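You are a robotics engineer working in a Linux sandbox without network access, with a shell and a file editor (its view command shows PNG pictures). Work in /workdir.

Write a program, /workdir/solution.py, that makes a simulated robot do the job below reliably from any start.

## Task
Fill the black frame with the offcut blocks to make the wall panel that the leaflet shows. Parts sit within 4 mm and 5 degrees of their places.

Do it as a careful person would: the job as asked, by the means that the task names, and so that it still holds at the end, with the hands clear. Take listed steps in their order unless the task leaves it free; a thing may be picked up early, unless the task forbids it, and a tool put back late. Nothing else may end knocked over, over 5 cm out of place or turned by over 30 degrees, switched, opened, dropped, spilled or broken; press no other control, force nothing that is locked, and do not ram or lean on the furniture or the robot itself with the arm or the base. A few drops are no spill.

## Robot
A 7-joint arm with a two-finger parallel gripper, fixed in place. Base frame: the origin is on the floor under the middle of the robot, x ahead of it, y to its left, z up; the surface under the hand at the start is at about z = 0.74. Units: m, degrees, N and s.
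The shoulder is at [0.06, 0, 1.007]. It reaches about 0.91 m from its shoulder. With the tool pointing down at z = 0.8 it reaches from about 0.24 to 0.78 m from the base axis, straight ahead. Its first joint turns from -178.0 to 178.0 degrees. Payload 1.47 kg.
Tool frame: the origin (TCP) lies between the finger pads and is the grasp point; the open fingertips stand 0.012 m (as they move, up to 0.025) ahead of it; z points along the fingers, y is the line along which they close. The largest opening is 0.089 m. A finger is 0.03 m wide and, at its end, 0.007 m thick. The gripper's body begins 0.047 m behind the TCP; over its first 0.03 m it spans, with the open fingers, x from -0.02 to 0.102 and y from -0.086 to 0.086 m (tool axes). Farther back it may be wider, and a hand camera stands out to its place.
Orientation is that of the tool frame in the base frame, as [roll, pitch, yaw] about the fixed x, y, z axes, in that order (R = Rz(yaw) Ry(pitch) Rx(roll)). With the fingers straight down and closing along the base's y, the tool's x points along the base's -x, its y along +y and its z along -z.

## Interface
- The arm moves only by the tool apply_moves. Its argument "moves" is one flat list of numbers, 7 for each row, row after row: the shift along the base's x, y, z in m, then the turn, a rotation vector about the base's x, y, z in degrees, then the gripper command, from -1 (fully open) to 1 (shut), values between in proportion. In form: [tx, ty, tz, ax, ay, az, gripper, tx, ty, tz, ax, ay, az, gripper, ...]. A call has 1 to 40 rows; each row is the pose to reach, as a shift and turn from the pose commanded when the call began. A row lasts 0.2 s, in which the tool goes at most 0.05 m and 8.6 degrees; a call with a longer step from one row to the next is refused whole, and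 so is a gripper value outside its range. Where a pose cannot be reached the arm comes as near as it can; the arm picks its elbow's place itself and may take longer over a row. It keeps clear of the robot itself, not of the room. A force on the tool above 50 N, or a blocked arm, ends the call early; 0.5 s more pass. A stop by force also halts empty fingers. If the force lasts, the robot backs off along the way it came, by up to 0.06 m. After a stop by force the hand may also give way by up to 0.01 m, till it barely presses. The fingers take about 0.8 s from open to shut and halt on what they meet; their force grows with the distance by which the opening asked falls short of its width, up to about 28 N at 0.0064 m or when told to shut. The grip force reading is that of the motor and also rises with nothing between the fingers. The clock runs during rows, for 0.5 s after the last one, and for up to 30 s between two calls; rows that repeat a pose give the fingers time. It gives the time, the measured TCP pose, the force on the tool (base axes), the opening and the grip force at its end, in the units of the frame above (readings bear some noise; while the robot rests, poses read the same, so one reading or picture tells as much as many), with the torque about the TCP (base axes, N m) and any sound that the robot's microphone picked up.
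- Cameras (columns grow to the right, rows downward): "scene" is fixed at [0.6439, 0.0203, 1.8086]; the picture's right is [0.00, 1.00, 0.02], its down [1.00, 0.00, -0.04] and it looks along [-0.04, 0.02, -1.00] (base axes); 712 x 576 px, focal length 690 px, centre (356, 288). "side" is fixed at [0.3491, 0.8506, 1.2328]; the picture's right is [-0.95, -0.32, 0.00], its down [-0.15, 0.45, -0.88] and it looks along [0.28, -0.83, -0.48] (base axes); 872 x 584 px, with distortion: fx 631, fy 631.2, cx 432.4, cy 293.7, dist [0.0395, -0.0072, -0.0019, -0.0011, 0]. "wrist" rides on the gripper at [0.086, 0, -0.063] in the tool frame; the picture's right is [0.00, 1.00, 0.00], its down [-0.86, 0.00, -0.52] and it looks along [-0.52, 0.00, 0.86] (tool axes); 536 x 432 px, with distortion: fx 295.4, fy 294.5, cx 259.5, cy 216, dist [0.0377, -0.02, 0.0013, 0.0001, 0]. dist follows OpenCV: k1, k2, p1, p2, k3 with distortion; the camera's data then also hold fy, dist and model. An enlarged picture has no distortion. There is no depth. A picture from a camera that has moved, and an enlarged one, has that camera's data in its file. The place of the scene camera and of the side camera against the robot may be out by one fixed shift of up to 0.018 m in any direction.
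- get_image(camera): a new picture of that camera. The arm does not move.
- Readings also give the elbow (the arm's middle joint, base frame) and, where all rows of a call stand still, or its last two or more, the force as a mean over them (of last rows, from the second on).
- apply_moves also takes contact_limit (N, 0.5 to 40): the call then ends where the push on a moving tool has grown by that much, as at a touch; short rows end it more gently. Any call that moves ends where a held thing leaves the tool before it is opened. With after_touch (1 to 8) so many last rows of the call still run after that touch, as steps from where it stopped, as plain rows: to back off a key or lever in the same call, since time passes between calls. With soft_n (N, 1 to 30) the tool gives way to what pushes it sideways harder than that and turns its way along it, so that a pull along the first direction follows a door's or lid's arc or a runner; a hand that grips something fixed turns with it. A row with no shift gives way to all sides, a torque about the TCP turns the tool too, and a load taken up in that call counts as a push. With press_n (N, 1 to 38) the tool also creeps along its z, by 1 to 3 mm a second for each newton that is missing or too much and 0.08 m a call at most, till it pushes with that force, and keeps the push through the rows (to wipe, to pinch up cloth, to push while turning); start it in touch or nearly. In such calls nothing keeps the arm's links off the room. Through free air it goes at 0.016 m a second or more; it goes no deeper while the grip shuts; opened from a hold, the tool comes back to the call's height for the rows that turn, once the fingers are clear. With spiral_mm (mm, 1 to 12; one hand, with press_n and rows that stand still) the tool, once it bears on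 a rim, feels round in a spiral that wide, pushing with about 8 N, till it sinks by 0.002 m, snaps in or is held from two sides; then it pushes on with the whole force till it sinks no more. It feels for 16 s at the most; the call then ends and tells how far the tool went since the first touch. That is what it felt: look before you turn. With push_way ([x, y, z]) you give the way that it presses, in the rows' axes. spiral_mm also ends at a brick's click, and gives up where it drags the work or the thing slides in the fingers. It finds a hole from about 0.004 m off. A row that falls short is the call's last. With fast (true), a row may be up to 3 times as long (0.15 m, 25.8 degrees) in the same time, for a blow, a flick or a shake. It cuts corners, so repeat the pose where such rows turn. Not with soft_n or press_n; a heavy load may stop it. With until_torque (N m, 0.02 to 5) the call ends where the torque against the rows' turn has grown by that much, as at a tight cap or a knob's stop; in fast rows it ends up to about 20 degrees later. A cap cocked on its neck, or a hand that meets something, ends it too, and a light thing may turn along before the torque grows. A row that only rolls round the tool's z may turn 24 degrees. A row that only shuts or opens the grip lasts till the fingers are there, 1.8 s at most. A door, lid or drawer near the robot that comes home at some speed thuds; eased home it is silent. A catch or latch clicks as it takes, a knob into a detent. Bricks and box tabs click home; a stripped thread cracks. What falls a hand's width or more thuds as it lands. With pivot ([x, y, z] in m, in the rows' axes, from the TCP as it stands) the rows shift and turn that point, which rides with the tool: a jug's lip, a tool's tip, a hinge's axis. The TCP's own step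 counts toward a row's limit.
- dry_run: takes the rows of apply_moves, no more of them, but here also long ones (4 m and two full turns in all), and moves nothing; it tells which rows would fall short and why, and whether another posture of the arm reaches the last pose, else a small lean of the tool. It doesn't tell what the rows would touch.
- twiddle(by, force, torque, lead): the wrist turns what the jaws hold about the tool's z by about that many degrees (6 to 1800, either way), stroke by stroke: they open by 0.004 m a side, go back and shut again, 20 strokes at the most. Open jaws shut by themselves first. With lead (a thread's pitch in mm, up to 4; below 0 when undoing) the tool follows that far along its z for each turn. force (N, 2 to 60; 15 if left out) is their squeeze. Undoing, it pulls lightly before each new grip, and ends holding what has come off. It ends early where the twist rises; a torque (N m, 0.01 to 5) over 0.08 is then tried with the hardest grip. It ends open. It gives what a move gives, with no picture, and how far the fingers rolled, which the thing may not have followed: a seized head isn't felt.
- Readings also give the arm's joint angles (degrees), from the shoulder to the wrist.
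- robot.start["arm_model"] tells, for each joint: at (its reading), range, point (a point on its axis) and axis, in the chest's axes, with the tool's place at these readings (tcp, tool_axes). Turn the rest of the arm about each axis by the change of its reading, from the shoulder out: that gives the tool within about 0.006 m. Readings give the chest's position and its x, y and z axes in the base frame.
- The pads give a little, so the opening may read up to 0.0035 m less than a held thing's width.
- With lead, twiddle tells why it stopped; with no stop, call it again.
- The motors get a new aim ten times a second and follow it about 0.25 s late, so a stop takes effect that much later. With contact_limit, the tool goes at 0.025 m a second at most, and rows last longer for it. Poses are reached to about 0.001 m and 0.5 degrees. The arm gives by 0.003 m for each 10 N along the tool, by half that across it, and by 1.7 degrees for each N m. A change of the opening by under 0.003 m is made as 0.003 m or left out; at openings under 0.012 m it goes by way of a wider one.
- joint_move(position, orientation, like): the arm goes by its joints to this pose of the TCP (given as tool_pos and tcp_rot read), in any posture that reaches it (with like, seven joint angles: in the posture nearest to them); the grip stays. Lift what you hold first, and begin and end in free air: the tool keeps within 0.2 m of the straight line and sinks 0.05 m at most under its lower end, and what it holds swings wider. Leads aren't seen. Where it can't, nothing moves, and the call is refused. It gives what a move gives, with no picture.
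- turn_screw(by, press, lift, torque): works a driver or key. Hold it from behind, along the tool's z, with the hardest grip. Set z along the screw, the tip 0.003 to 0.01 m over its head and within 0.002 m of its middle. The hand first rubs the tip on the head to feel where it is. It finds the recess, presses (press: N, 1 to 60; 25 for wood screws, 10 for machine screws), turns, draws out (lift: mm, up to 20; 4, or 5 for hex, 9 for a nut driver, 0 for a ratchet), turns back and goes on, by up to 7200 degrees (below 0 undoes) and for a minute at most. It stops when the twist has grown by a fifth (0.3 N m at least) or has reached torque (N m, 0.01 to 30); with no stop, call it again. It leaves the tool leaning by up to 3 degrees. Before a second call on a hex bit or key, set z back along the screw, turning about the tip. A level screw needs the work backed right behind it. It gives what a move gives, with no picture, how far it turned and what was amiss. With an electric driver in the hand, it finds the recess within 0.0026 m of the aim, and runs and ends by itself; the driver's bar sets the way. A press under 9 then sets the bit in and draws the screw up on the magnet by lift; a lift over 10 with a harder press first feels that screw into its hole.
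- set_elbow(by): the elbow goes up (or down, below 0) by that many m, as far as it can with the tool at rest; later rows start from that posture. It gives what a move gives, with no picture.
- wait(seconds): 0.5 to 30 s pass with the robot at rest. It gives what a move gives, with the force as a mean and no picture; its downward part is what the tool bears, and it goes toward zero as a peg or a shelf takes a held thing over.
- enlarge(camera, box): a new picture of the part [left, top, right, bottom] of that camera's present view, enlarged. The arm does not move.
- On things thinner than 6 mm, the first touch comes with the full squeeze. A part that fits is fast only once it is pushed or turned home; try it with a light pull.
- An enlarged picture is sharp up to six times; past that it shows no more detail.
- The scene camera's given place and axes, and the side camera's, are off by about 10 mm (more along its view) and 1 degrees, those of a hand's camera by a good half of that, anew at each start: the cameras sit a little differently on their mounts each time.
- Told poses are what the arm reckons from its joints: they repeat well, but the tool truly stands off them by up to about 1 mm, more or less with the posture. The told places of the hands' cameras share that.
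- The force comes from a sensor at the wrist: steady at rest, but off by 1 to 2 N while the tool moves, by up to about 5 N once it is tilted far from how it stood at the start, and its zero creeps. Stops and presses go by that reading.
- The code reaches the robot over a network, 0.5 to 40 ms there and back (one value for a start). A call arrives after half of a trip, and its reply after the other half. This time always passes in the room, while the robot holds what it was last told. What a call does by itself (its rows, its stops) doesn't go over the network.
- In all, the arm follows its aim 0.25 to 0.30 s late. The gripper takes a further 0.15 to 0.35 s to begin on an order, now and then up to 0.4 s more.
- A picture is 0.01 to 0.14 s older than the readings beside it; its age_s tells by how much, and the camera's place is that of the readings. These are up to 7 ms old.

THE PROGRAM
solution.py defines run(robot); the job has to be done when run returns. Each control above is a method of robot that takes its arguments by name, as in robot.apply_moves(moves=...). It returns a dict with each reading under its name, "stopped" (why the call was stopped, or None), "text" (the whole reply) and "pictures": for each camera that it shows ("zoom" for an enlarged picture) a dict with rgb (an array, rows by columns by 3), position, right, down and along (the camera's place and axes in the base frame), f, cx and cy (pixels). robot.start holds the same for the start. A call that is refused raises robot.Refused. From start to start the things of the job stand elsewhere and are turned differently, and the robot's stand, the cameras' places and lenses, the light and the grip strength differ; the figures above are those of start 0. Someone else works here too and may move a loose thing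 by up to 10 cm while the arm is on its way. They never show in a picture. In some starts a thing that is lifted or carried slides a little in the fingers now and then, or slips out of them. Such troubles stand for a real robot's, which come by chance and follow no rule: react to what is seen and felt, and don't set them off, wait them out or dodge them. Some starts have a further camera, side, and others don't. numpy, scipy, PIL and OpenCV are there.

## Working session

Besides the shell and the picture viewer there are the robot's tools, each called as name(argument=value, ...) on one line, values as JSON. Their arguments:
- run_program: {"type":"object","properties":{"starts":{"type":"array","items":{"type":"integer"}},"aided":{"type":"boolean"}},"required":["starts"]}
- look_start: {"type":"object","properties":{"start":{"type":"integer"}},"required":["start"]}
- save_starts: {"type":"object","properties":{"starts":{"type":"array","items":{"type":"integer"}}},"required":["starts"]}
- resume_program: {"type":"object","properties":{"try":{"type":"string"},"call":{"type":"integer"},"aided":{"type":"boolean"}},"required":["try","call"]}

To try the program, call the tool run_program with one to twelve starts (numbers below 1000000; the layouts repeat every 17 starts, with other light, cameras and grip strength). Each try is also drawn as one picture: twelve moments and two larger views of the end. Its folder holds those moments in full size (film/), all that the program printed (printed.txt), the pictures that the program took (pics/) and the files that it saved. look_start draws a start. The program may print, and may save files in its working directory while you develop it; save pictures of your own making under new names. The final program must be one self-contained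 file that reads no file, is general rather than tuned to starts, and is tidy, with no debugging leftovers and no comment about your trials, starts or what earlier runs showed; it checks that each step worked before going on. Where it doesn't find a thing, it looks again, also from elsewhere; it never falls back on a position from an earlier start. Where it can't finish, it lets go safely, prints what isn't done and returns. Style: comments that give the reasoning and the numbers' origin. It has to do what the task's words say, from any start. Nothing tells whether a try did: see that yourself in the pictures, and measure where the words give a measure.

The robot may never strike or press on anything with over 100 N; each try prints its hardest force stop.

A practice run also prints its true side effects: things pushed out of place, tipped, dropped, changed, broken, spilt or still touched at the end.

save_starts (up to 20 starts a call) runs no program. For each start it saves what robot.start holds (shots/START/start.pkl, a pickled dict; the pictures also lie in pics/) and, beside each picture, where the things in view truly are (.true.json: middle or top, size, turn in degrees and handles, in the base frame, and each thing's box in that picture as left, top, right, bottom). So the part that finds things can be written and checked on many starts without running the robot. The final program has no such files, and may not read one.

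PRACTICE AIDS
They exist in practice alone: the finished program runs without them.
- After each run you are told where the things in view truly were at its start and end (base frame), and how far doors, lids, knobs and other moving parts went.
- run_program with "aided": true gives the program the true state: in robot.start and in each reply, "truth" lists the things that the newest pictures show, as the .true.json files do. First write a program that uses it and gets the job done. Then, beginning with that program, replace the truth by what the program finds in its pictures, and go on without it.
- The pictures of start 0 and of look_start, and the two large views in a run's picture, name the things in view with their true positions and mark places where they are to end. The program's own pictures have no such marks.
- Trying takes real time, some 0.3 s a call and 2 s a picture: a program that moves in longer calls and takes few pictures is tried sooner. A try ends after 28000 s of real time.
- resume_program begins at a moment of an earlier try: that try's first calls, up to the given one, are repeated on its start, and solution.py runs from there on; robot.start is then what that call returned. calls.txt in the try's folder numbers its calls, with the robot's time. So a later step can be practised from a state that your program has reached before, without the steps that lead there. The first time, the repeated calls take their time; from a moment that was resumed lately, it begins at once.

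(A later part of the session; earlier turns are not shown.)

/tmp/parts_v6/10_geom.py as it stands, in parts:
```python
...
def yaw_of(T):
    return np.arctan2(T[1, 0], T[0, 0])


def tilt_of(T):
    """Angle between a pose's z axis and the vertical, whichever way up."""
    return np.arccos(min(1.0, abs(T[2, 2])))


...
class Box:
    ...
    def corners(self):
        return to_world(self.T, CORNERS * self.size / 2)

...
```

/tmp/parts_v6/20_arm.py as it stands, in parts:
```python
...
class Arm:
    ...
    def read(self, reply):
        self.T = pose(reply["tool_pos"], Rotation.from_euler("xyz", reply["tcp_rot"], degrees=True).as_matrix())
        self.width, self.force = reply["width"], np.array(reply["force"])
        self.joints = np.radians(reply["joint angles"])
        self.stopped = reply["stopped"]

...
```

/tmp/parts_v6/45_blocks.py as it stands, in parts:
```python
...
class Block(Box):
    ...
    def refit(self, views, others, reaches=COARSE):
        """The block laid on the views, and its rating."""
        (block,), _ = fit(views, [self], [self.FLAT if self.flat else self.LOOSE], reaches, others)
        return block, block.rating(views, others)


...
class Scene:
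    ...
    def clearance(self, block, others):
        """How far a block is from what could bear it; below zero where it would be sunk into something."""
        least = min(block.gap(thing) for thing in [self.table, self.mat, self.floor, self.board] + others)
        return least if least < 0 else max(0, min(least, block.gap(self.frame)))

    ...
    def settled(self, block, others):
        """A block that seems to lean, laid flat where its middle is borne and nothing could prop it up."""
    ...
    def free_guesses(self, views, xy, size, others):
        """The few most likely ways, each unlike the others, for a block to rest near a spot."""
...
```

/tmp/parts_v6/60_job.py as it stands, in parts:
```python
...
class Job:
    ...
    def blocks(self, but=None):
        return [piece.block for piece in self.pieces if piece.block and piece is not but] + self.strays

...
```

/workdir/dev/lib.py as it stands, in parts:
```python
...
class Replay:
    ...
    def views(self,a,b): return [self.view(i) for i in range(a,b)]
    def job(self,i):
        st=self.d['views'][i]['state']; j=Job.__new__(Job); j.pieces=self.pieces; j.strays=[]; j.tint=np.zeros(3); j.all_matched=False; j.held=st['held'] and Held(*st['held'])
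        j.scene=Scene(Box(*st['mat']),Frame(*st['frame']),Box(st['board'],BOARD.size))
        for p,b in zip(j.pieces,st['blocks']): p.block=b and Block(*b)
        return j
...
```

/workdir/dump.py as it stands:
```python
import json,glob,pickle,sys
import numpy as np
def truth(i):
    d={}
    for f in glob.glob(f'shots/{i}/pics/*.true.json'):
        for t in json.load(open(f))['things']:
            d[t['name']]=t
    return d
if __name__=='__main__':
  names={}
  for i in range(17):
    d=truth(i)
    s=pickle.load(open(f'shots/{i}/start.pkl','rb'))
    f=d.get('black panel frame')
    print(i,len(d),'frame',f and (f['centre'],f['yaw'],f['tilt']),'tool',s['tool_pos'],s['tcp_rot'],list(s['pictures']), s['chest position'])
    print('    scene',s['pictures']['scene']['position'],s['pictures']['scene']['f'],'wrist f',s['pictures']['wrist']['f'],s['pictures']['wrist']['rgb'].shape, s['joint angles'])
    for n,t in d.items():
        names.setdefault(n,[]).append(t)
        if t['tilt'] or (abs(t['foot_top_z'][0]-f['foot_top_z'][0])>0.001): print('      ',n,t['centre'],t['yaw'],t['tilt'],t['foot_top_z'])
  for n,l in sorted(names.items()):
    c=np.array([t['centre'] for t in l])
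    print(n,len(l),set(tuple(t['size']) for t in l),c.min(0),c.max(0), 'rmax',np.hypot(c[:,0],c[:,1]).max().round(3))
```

View /workdir/pics/sheet.png

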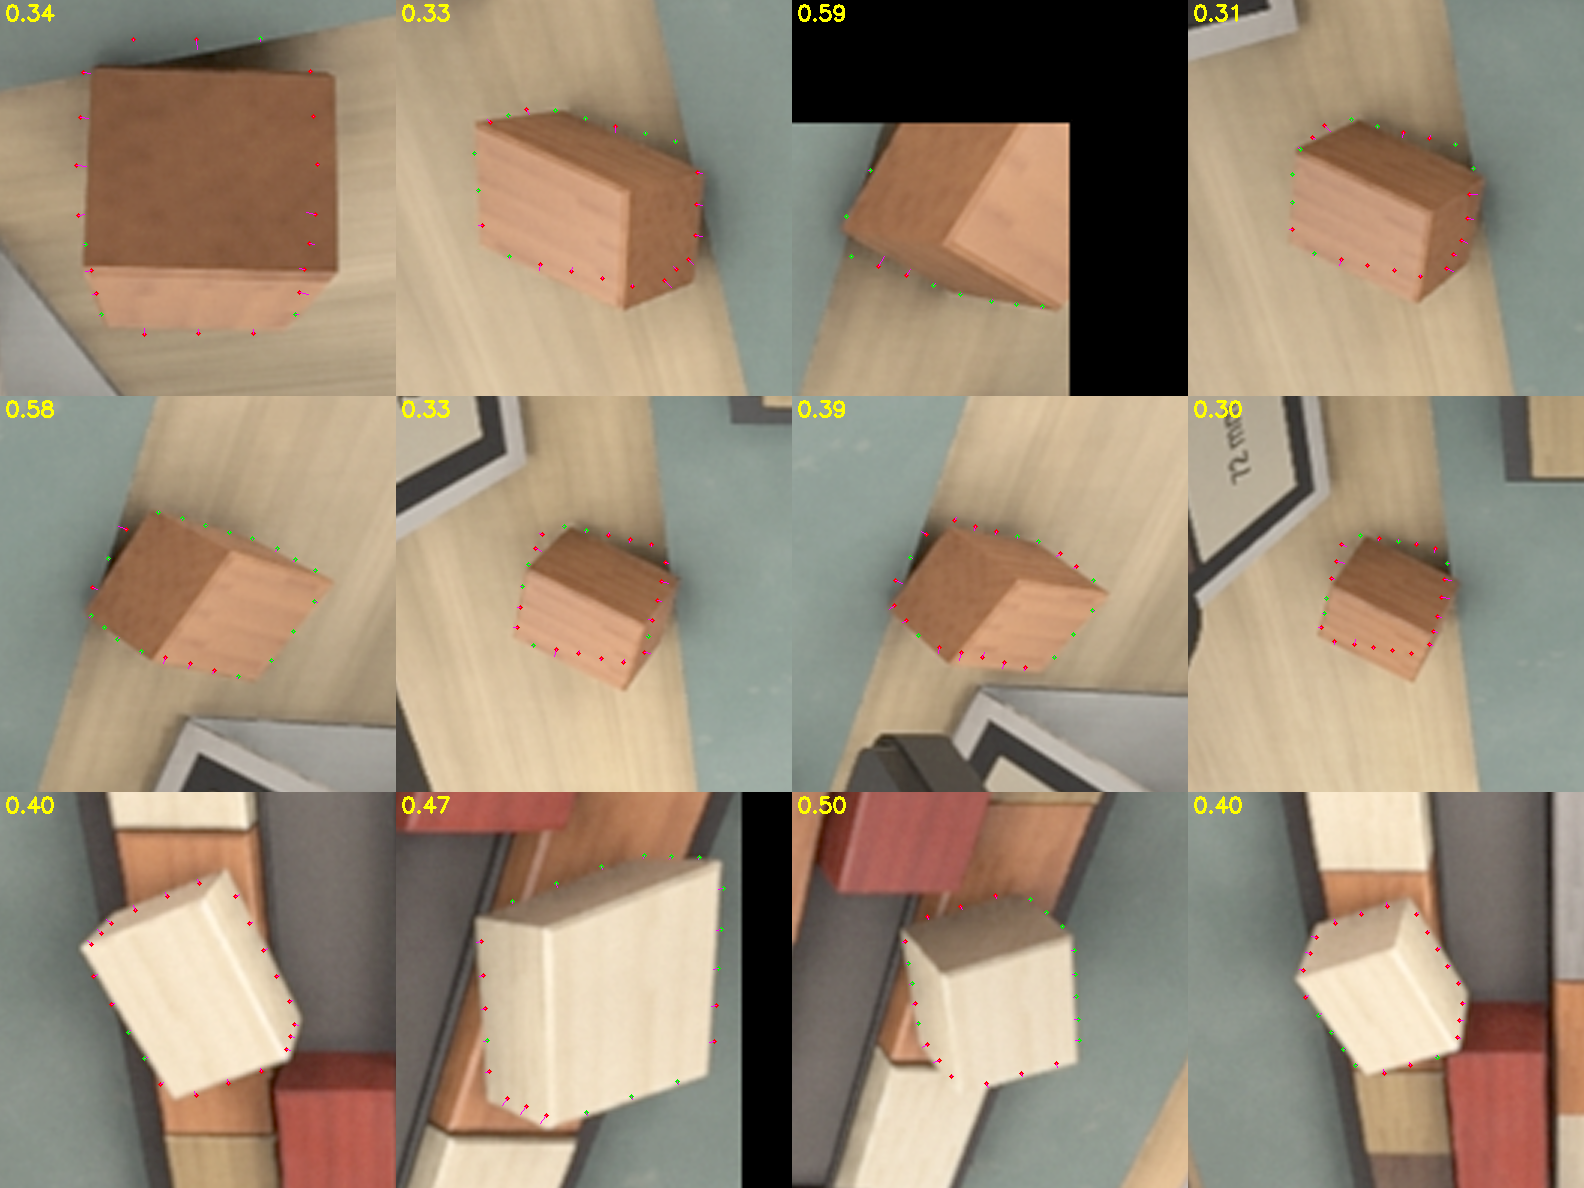

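```bash
cd /workdir && cat > dev/r37.py <<'EOF'
exec(open('dev/lib.py').read())
R=Replay('runs/019_start34')
for a in (6,254,212):
    j=R.job(max(24,a+14)); V=R.views(a,a+14); p=j.pieces[7]; o=j.blocks(but=p); sc=j.scene
    print('mat',sc.mat.corners().min(0),sc.mat.corners().max(0),np.degrees(yaw_of(sc.mat.T)))
    for xy in ((.827,.272),(.835,.27)):
        for g in sc.free_guesses(V,np.array(xy),np.array(p.size),o):
            b,r=g.refit(V,o); s=sc.settled(b,o)
            print('  ',g.centre,'%.0f'%np.degrees(tilt_of(g.T)),'->',b.centre,'tilt %.0f yaw %.0f r %.2f clear %.1f'%(np.degrees(tilt_of(b.T)),np.degrees(yaw_of(b.T)),r,sc.clearance(b,o)*1e3),s is not b)
print(truth(0).keys())
EOF
python3 dev/r37.py;  grep -E "v(23|63|225) spot" runs/019_start34/log.txt | awk '$NF>0.33' | cut -c13-60
```

```text
mat [ 0.471 -0.396  0.74 ] [0.799 0.46  0.752] 90.0
   [0.835 0.268 0.755] 0 -> [0.835 0.274 0.756] tilt 0 yaw 83 r 0.25 clear 0.0 False
   [0.827 0.272 0.762] 14 -> [0.827 0.272 0.763] tilt 16 yaw 161 r 0.75 clear 0.9 True
   [0.827 0.272 0.762] 14 -> [0.827 0.272 0.763] tilt 16 yaw 161 r 0.75 clear 1.0 True
   [0.827 0.272 0.764] 21 -> [0.827 0.272 0.763] tilt 16 yaw 161 r 0.74 clear 0.9 True
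   [0.835 0.274 0.755] 0 -> [0.831 0.272 0.756] tilt 0 yaw 160 r 0.35 clear 0.0 False
   [0.827 0.27  0.762] 14 -> [0.827 0.272 0.763] tilt 15 yaw 161 r 0.74 clear 1.0 True
   [0.827 0.274 0.763] 14 -> [0.827 0.272 0.763] tilt 16 yaw 161 r 0.75 clear 1.0 True
   [0.827 0.27  0.764] 21 -> [0.827 0.272 0.763] tilt 16 yaw 161 r 0.74 clear 0.9 True
mat [ 0.471 -0.396  0.74 ] [0.799 0.46  0.752] 90.0
   [0.835 0.272 0.755] 0 -> [0.831 0.273 0.756] tilt 0 yaw 158 r 0.35 clear 0.0 False
   [0.827 0.272 0.762] 14 -> [0.828 0.272 0.762] tilt 16 yaw 162 r 0.74 clear -0.1 True
   [0.827 0.272 0.764] 21 -> [0.828 0.272 0.762] tilt 16 yaw 162 r 0.75 clear -0.1 True
   [0.827 0.272 0.762] 14 -> [0.828 0.272 0.762] tilt 16 yaw 162 r 0.75 clear -0.1 True
   [0.835 0.266 0.755] 0 -> [0.836 0.266 0.756] tilt 0 yaw 70 r 0.26 clear 0.0 False
   [0.827 0.27  0.762] 14 -> [0.828 0.272 0.762] tilt 16 yaw 162 r 0.74 clear -0.1 True
   [0.827 0.274 0.763] 14 -> [0.828 0.272 0.762] tilt 16 yaw 162 r 0.74 clear -0.2 True
   [0.827 0.27  0.764] 21 -> [0.828 0.272 0.762] tilt 16 yaw 162 r 0.74 clear -0.1 True
mat [ 0.471 -0.396  0.74 ] [0.799 0.46  0.752] 90.0
   [0.835 0.272 0.755] 0 -> [0.831 0.273 0.756] tilt 0 yaw 158 r 0.34 clear 0.0 False
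   [0.827 0.272 0.764] 21 -> [0.828 0.272 0.762] tilt 16 yaw 162 r 0.72 clear 0.3 True
   [0.827 0.272 0.763] 14 -> [0.828 0.272 0.762] tilt 16 yaw 162 r 0.72 clear 0.3 True
   [0.827 0.272 0.762] 14 -> [0.828 0.272 0.762] tilt 16 yaw 162 r 0.72 clear 0.4 True
   [0.835 0.274 0.755] 0 -> [0.831 0.273 0.756] tilt 0 yaw 158 r 0.33 clear 0.0 False
   [0.827 0.27  0.762] 14 -> [0.828 0.272 0.762] tilt 16 yaw 162 r 0.72 clear 0.4 True
   [0.827 0.27  0.764] 21 -> [0.828 0.272 0.762] tilt 16 yaw 162 r 0.72 clear 0.3 True
   [0.827 0.27  0.762] 14 -> [0.828 0.272 0.762] tilt 16 yaw 162 r 0.72 clear 0.3 True
dict_keys(['black panel frame', 'long thin oak block', 'short thin walnut block', 'medium thin grey block', 'medium thin red block', 'short thick red block', 'longest thick maple block', 'medium thick walnut block', 'short thick cherry block', 'longest thin grey block', 'medium thin cherry block', 'long thin maple block', 'long thick walnut block', 'short thick maple block', 'long thick red block', 'short thick grey block'])
v225 spot 1 [0.83 0.28] 0.40
v225 spot 6 [0.85 0.27] 0.40
```

```bash
cd /workdir; ls; wc -l parts/*; cat build.sh; cat dev/tail.py
```

```text
build.sh
dev
dump.py
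parts
pics
runs
shots
solution.py
start0
    7 parts/00_head.py
  107 parts/10_geom.py
   18 parts/15_kit.py
  178 parts/20_arm.py
  309 parts/30_view.py
   96 parts/40_frame.py
   89 parts/42_leaflet.py
  264 parts/45_blocks.py
   51 parts/50_grasp.py
  629 parts/60_job.py
 1748 total
#!/bin/sh
# dev build (with logging) by default; "final" strips the note() calls
cd /workdir
if [ "$1" = final ]; then python3 dev/strip.py; else cat parts/*.py dev/tail.py > solution.py; fi
python3 -c "import ast;ast.parse(open('/workdir/solution.py').read())"


# ---- dev only
import pickle, time, traceback
np.set_printoptions(precision=2, suppress=True, linewidth=170)
_S = {"views": [], "t0": time.time(), "calls": 0, "job": None, "sim": 0}
def _fmt(x):
    if isinstance(x, (float, np.floating)): return "%.3f" % x if abs(x) < 0.1 else "%.2f" % x
    return str(x)
def note(tag, *a):
    a = list(a)
    if len(a) >= 2 and isinstance(a[-1], Box) and isinstance(a[-2], Box):
        D = np.linalg.inv(a[-1].T) @ a[-2].T
        a[-2:] = ["d", D[:3, 3] * 1000, np.degrees(turn_of(D[:3, :3])), "t%.1f" % (a[-2].size[2] * 1000)]
    elif a and isinstance(a[-1], Box):
        a[-1:] = [a[-1].centre * 1000]
    if tag == "stock":
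        j = a[0]
        a = ["mount", j.camera.mount.error * 1000, "frame", j.scene.frame.centre * 1000, np.degrees(yaw_of(j.scene.frame.T)), j.scene.frame.size * 1000,
             "missing", [str(p) for p in j.pieces if not p.block], "strays", [(b.centre * 1000).round().tolist() + [b.size[0]] for b in j.strays],
             "leaning", [(round(p.length * 1000), round(np.degrees(tilt_of(p.block.T)))) for p in j.pieces if p.block and not p.block.flat],
             "".join("n" if p.thin else "K" for p in j.pieces)]
    _S["log"].write("%5.0f %5.0f v%-3d %s %s\n" % (time.time() - _S["t0"], _S["sim"], len(_S["views"]) - 1, tag, " ".join(_fmt(x) for x in a))); _S["log"].flush()
_take, _read, _init, _run, _tinit = Camera.take, Arm.read, Job.__init__, run, Trouble.__init__
def _take2(self, *a, **k):
    v = _take(self, *a, **k); j = _S["job"]
    state = None if j.scene is None else dict(frame=(j.scene.frame.T, j.scene.frame.size), mat=(j.scene.mat.T, j.scene.mat.size), board=j.scene.board.T,
        blocks=[p.block and (p.block.T.copy(), p.block.size) for p in j.pieces], held=j.held and (j.held.T.copy(), j.held.size))
    _S["views"].append(dict(png=cv2.imencode(".png", v.rgb)[1], told=v.told, f=v.f, middle=v.middle, tool=v.tool, width=self.arm.width, mount=self.mount.error.copy(), state=state))
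    return v
def _read2(self, reply):
    _read(self, reply); _S["sim"] = reply["time"]
    if self.stopped and "as much as was asked" not in str(self.stopped): note("STOP", self.stopped, np.degrees(self.joints).round())
def _init2(self, robot): _S["job"] = self; _init(self, robot)
def _tinit2(self, *a): _tinit(self, *a); note("TROUBLE", *a)
Camera.take, Arm.read, Job.__init__, Trouble.__init__ = _take2, _read2, _init2, _tinit2
_follow = Arm.follow
def _follow2(self, poses, **options):
    j, rng = _S["job"], _S.get("rng")
    if rng is None or j.held is None or options or len(poses) < 9 or len(poses) > 40 or self.width < 0.03 or _S["drops"] >= 7 or rng.random() > 0.3:
        return _follow(self, poses, **options)
    k = int(rng.integers(3, len(poses) - 1)); part = poses[:k + 3]; _S["drops"] += 1
    rows = [np.r_[T[:3, 3] - self.aim[:3, 3], np.degrees(turn_of(T[:3, :3] @ self.aim[:3, :3].T)), 1 - 2 * (self.opening + 0.02 * (i >= k - 2)) / WIDEST] for i, T in enumerate(part)]
    self.read(self.robot.apply_moves(moves=np.concatenate(rows).tolist())); self.aim = self.T.copy()
    _follow(self, [self.aim] * 3); self.stopped = "TEST DROP"
    return False
Arm.follow = _follow2
def run(robot):
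    _S.update(views=[], t0=time.time(), log=open("log.txt", "w"), drops=0)
    _S["rng"] = np.random.default_rng(int(robot.start["pictures"]["wrist"]["rgb"].sum())) if "truth" in robot.start else None
    try:
        _run(robot)
    except Exception:
        note("CRASH", traceback.format_exc()); print(traceback.format_exc()[-600:])
    j = _S["job"]
    note("end", sum(j.is_done(p) for p in j.pieces))
    pickle.dump(dict(views=_S["views"], mount=j.camera.mount.error, pieces=[(p.row, p.first, round(p.length / UNIT), p.thin, p.colour) for p in j.pieces]), open("views.pkl", "wb"))
```

```bash
cd /workdir; cat parts/45_blocks*
```

```text
# ------------------------------------------------------------------ the blocks

COARSE = (0.005, 0.004, 0.003, 0.002, 0.0015, 0.001)   # how far the rounds of a fit look for edges


class Block(Box):
    """A wooden block: x along its length, z up through its thickness."""

    FLAT = (0.01, 0.01, FIXED, FIXED, FIXED, 0.15, 0.001)     # it lies on a known level
    LOOSE = (0.01, 0.01, 0.006, 0.2, 0.2, 0.15, 0.0007)
    TOLERANCE = 0.0008                                        # of an edge that counts as seen
    SPACING = 0.008                                           # of the samples along its edges

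    @property
    def thin(self):
        return self.size[2] < (THIN + THICK) / 2

    @property
    def flat(self):
        return tilt_of(self.T) < 0.002

    def edges(self, views, reach, others):
        return [Edges(view, self, box_edges(self, view.eye, BEVEL, self.SPACING), reach, [*others, *view.held])
                for view in showing(views, self) or views[:1]]

    def by_size(self, edges):
        return edges.normals @ self.T[:3, 2] * (to_local(self.T, edges.points)[:, 2] > 0)

    def changed(self, step):
        """Its underside stays put when its thickness changes."""
        nominal = THIN if self.thin else THICK
        growth = np.clip(self.size[2] + step[6], nominal - 0.001, nominal + 0.001) - self.size[2]
        return type(self)(nudged(self.T, step[:6] + (0, 0, growth / 2, 0, 0, 0)), self.size + UP * growth)

    def rating(self, views, others):
        """How well the views bear the block out, from 0 to 1; its worst side counts for much."""
        edges = self.edges(views, 2 * self.TOLERANCE, others)
        local = np.vstack([to_local(self.T, e.points) for e in edges]) / self.size * 2
        prior, hits = (np.concatenate(x) for x in zip(*((e.prior, e.hits(self.TOLERANCE)) for e in edges)))
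        sides = [sign * local[:, axis] > 0.9 for axis in (0, 1) for sign in (-1, 1)]
        shares = [(prior[side] @ hits[side] + 0.3) / (prior[side].sum() + 0.6) for side in sides]
        return (0.6 * np.mean(shares) + 0.4 * min(shares)) * min(1.0, prior.sum() / 10)

    def refit(self, views, others, reaches=COARSE):
        """The block laid on the views, and its rating."""
        (block,), _ = fit(views, [self], [self.FLAT if self.flat else self.LOOSE], reaches, others)
        return block, block.rating(views, others)


class Held(Block):
    """A block in the fingers.  They hide most of its sides, so its ends are sampled more closely."""

    SPACING = 0.004


def between_pads(block):
    """A block in the tool's axes as the closing pads leave it: centred, and square to them."""
    across = block.T[:3, np.abs(block.T[1, :3]).argmax()]
    square = turn(np.cross(across * np.sign(across[1]), (0, 1, 0)))
    return Held(pose(block.centre * (1, 0, 1), square @ block.T[:3, :3]), block.size)


class Seated(Block):
    """A block in its channel.  Ribs and neighbours hide its sides, so only its top face counts."""

    FLAT = (0.003, 0.0007, FIXED, FIXED, FIXED, 0.01, 0.0003)
    TOLERANCE = 0.001

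    def edges(self, views, reach, others):
        """The lower border of the top's bevel: there the wood ends, seen from above."""
        points, ways, _ = rectangle(nudged(self.T, (0, 0, self.size[2] / 2 - BEVEL, 0, 0, 0)), self.size / 2, 0.008)
        weights, at_end = np.ones(len(points)), np.abs(ways @ self.T[:3, 1]) > 0.5
        for other in near(self, others):   # a joint shows three lines, and is easily misread
            weights[at_end & (other.distance(points) < 0.004)] = 0.3
        others = [Box(other.T, other.size - 0.005) for other in others]   # so that they do not hide the joints
        return [Edges(view, self, (points, ways, weights), reach, [*others, *view.held])
                for view in showing(views, self) or views[:1]]


def lying(xy, yaw, level, length, thickness, kind=Block):
    return kind(level_pose((*xy, level + thickness / 2), yaw), (length, WIDTH, thickness))


def showing(views, box):
    """The nearest views that have the middle of a box in sight; far and grazing ones add little."""
    return sorted((view for view in views if view.sees(box.centre)), key=lambda v: math.dist(v.eye, box.centre))[:6]


def near(box, others, within=0.0):
    return [other for other in others if math.dist(other.centre, box.centre) < other.radius + box.radius + within]


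def top_of(box):
    return box.corners()[:, 2].max()


def top_faces(views, area, tops, least, known=()):
    """Spots that look like the top face of a further block, the best first: (xy, yaw, height, length)."""
    ground = Ground(*area, 0.002)
    sizes = [(length - BEVEL, WIDTH - BEVEL) for length in LENGTHS]
    spots = [(score, xy, yaw, top, size[0] + BEVEL) for top in tops
             for score, size, xy, yaw in ground.rectangles(ground.edges(views, top, known), sizes, least)]
    return [spot[1:] for spot in sorted(spots, key=lambda spot: -spot[0])]


def likeliest(views, poses, size):
    """Of many poses of a block, those whose top face has most edges round it in the views, the best first."""
    faces, ways, _ = rectangle(pose(UP * size[2] / 2), size / 2, 0.008)
    sides = [np.isclose(faces[:, axis], sign * size[axis] / 2) for axis in (0, 1) for sign in (-1, 1)]
    points, ahead = (np.einsum("nij,pj->npi", poses[:, :3, :3], p) + poses[:, None, :3, 3] for p in (faces, faces + ways / 1000))
    total, count = 0.0, 0.3
    for view in views:
        field, free = edge_field(cv2.GaussianBlur(view.tones, (0, 0), 1.2)), view.sample(view.free, points)
        way = (view.project(ahead) - view.project(points)) @ (1, 1j)
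        found = view.sample(np.dstack([field.real, field.imag]), points) @ (1, 1j)
        total, count = total - free * (found * np.exp(-2j * np.angle(way))).real, count + free
    return poses[np.argsort(-four_sides([(total / count)[:, side].mean(axis=1) for side in sides]))]


class Scene:
    """The things that blocks lie on or beside."""

    def __init__(self, mat, frame, board):
        self.table = box_between((0.1, -1, TABLE - 0.1), (1.2, 1, TABLE))
        self.mat, self.frame, self.board = mat, frame, board

    @property
    def floor(self):
        """The frame without its rim and ribs."""
        return Box(nudged(self.frame.T, (0, 0, -DEPTH / 2, 0, 0, 0)), FRAME_SIZE - UP * DEPTH)

    @property
    def area(self):
        """The low and high corner of the mat with the strip of table round it."""
        corners = self.mat.corners()
        return corners.min(axis=0) - 0.13, corners.max(axis=0) + 0.13

    def clearance(self, block, others):
        """How far a block is from what could bear it; below zero where it would be sunk into something."""
        least = min(block.gap(thing) for thing in [self.table, self.mat, self.floor, self.board] + others)
        return least if least < 0 else max(0, min(least, block.gap(self.frame)))

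    def in_channel(self, block):
        """Whether a block is over the floor of a channel; one that is 2.5 mm to the side would ride on a rib."""
        T = np.linalg.inv(self.frame.T) @ block.T
        return (abs(wrap(T[1, 3], PITCH)) < 0.0025 and abs(wrap(yaw_of(T), np.pi)) < np.radians(4)
                and np.all(np.abs(T[:2, 3]) + block.size[:2] / 2 < INSIDE / 2 + 0.004))

    def settled(self, block, others):
        """A block that seems to lean, laid flat where its middle is borne and nothing could prop it up."""
        for thing in () if block.flat else (self.table, self.mat, self.floor):
            flat = lying(block.centre[:2], yaw_of(block.T), top_of(thing), *block.size[::2])
            borne = np.all(np.abs(to_local(thing.T, flat.centre)[:2]) < thing.size[:2] / 2 - 0.006)
            free = self.in_channel(flat) if flat.gap(self.frame) < 0 else True
            if borne and free and abs(flat.centre[2] - block.centre[2]) < 0.008 and self.clearance(flat, others) > -0.0015:
                return flat
        return block

    def flat_guesses(self, xy, yaw, top, length, others):
        """Ways for a block to lie flat with its top face at a spot."""
        for thickness, thing in itertools.product((THIN, THICK), [self.table, self.mat, self.floor, self.frame] + others):
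            level = top_of(thing)
            if abs(level + thickness - top) < 0.008 and thing.distance((*xy, level)) < 0.004:
                block = lying(xy, yaw, level, length, thickness)
                if self.clearance(block, others) > -0.003:
                    yield block

    def resting_poses(self, xy, size, others):
        """All poses, on a coarse grid, in which a block would rest near a spot, however it leans."""
        ground = Ground(xy - 0.1, xy + 0.1, 0.002)
        levels = np.arange(TABLE, TABLE + 0.08, 0.002)
        heights = np.full(ground.x.shape, TABLE)
        for thing, z in itertools.product([self.mat, self.frame] + others, levels):
            heights[(thing.distance(ground.points(z - 0.001)) < 0) & (heights < z)] = z
        leans = [np.eye(3)] + [turn(np.radians(angle) * np.array([np.cos(way), np.sin(way), 0]))
                               for angle in (7, 14, 21, 30, 40) for way in np.arange(12) * np.pi / 6]
        turned = np.array([pose(rotation=lean @ turn(UP * yaw)) for lean in leans for yaw in np.arange(0, np.pi, 0.01 / size[0])])
        under = np.array(list(itertools.product(np.linspace(-0.5, 0.5, 9), np.linspace(-0.5, 0.5, 5), [-0.5]))) * size
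        under = np.einsum("nij,pj->npi", turned[:, :3, :3], under)
        found = []
        for shift in itertools.product(np.arange(-4, 5) * 0.004, repeat=2):
            cells = ((under[..., :2] + xy + shift - ground.low) / ground.step).round().astype(int)
            lift = heights[cells[..., 1], cells[..., 0]] - under[..., 2]
            # It rests where the points that touch lie all round its middle, within the grid's error.
            touch = lift > lift.max(axis=1, keepdims=True) - 0.05 * size[0]
            rests = np.all([(touch & (under @ way > -0.004)).any(axis=1) for way in CORNERS[::2] * (0.7, 0.7, 0)], axis=0)
            poses = turned[rests]
            poses[:, :2, 3], poses[:, 2, 3] = xy + shift, lift[rests].max(axis=1)
            found.append(poses)
        return np.concatenate(found)

    def free_guesses(self, views, xy, size, others):
        """The few most likely ways, each unlike the others, for a block to rest near a spot."""
        views = showing(views, Box(pose((*xy, TABLE + THICK)), size))[:4]
        poses = likeliest(views, self.resting_poses(xy, size, others), size)
        guesses = [Block(T, size) for T in poses[poses[:, 2, 2] > 0.999][:1]]   # the best flat one in any case
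        for block in (Block(T, size) for T in poses[:200]):
            if len(guesses) < 4 and all(other.distance(block.corners()).max() > 0.004 for other in guesses):
                guesses.append(block)
        return guesses

    def best_fit(self, views, guesses, others):
        """The guess that fits the views best and rests on something, with its rating."""
        fits = [self.settled(guess.refit(views, others)[0], others).refit(views, others, COARSE[3:]) for guess in guesses]
        fits = [(block, rating - 0.04 * (not block.flat))   # a leaning block has more freedom, and must do better
                for block, rating in fits if abs(self.clearance(block, others)) < 0.004]
        return max(fits, key=lambda pair: pair[1], default=(None, 0.0))

    def search(self, views, known, wanted):
        """Further blocks of the wanted sizes: first those that plainly lie flat, then the rest at greater cost."""
        tops = TABLE + THIN + 0.013 * np.arange(6 if known else 3)   # a dropped block may lie on others
        found, unsure, wanted, tried = [], [], list(wanted), []

        def accept(block):
            size = next((size for size in wanted if np.allclose(size, block.size, atol=0.005)), None)
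            if size and is_clear([block], known + found, -0.003):
                wanted.remove(size)
                found.append(block)

        for thorough, least, sure in ((False, 0.3, 0.7), (True, 0.1, 0.6)):
            for xy, yaw, top, length in top_faces(views, self.area, tops, least, known + found) if wanted else ():
                core = lying(xy, yaw, top - 0.008, length, 0.004)
                others = near(core, known + found, 0.08)
                if not wanted or len(showing(views, core)) < 2 or not is_clear([core], others + [self.board, self.floor], -0.003):
                    continue
                if not thorough:
                    guesses = self.flat_guesses(xy, yaw, top, length, others)
                elif len(tried) < 20 and all(math.dist(xy, other) > 0.015 for other in tried):
                    guesses = [guess for size in sorted(set(wanted)) for guess in self.free_guesses(views, xy, np.array(size), others)]
                    tried.append(xy)
                else:
                    continue
                block, rating = self.best_fit(views, guesses, others)
                note("spot", len(tried), xy, rating) if thorough else None
                if rating > sure:
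                    accept(block)
                elif rating > 0.4:   # a grey block in the shade may show little more
                    unsure.append((block, rating))
        for block, _ in sorted(unsure, key=lambda pair: -pair[1]):
            accept(block)
        return found

    def colour(self, views, block, blocks):
        """The tones of a block's top face against those of the nearest bare mat, which shares its light."""
        grid = np.array(list(itertools.product(np.linspace(-0.4, 0.4, 7), np.linspace(-0.35, 0.35, 5), [0.5])))
        face = to_world(block.T, grid * block.size)
        bare = Ground(block.centre - 0.2, block.centre + 0.2, 0.008).points(TABLE + MAT).reshape(-1, 3)
        bare = bare[np.all(np.abs(to_local(self.mat.T, bare)[:, :2]) < self.mat.size[:2] / 2 - 0.008, axis=1)]
        things = near(block, blocks, 0.2) + [self.frame]
        bare = bare[np.min([thing.distance(bare) for thing in things], axis=0) > 0.014]
        bare = bare[np.argsort(block.distance(bare))[:60]]
        found = []
        for view in showing(views, block):
            top, mat = (points[view.sample(view.free, points) > 0.99] for points in (face, bare))
            if len(top) > 10 and len(mat) > 10:
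                top, mat = (unclipped(np.median(view.sample(view.light, points), axis=0)) for points in (top, mat))
                found.append(top - mat * (0.7, 1, 1))   # the mat's brightness is unsure, for the blocks' shadows
        if not found:
            return np.full(3, np.nan)
        # Sheen adds white in some views, so the hue is taken from the two that show it deepest.
        deepest = sorted(found, key=lambda tones: -tones[1:].sum())[:2]
        return np.r_[np.median(found, axis=0)[0], np.mean(deepest, axis=0)[1:]]
```

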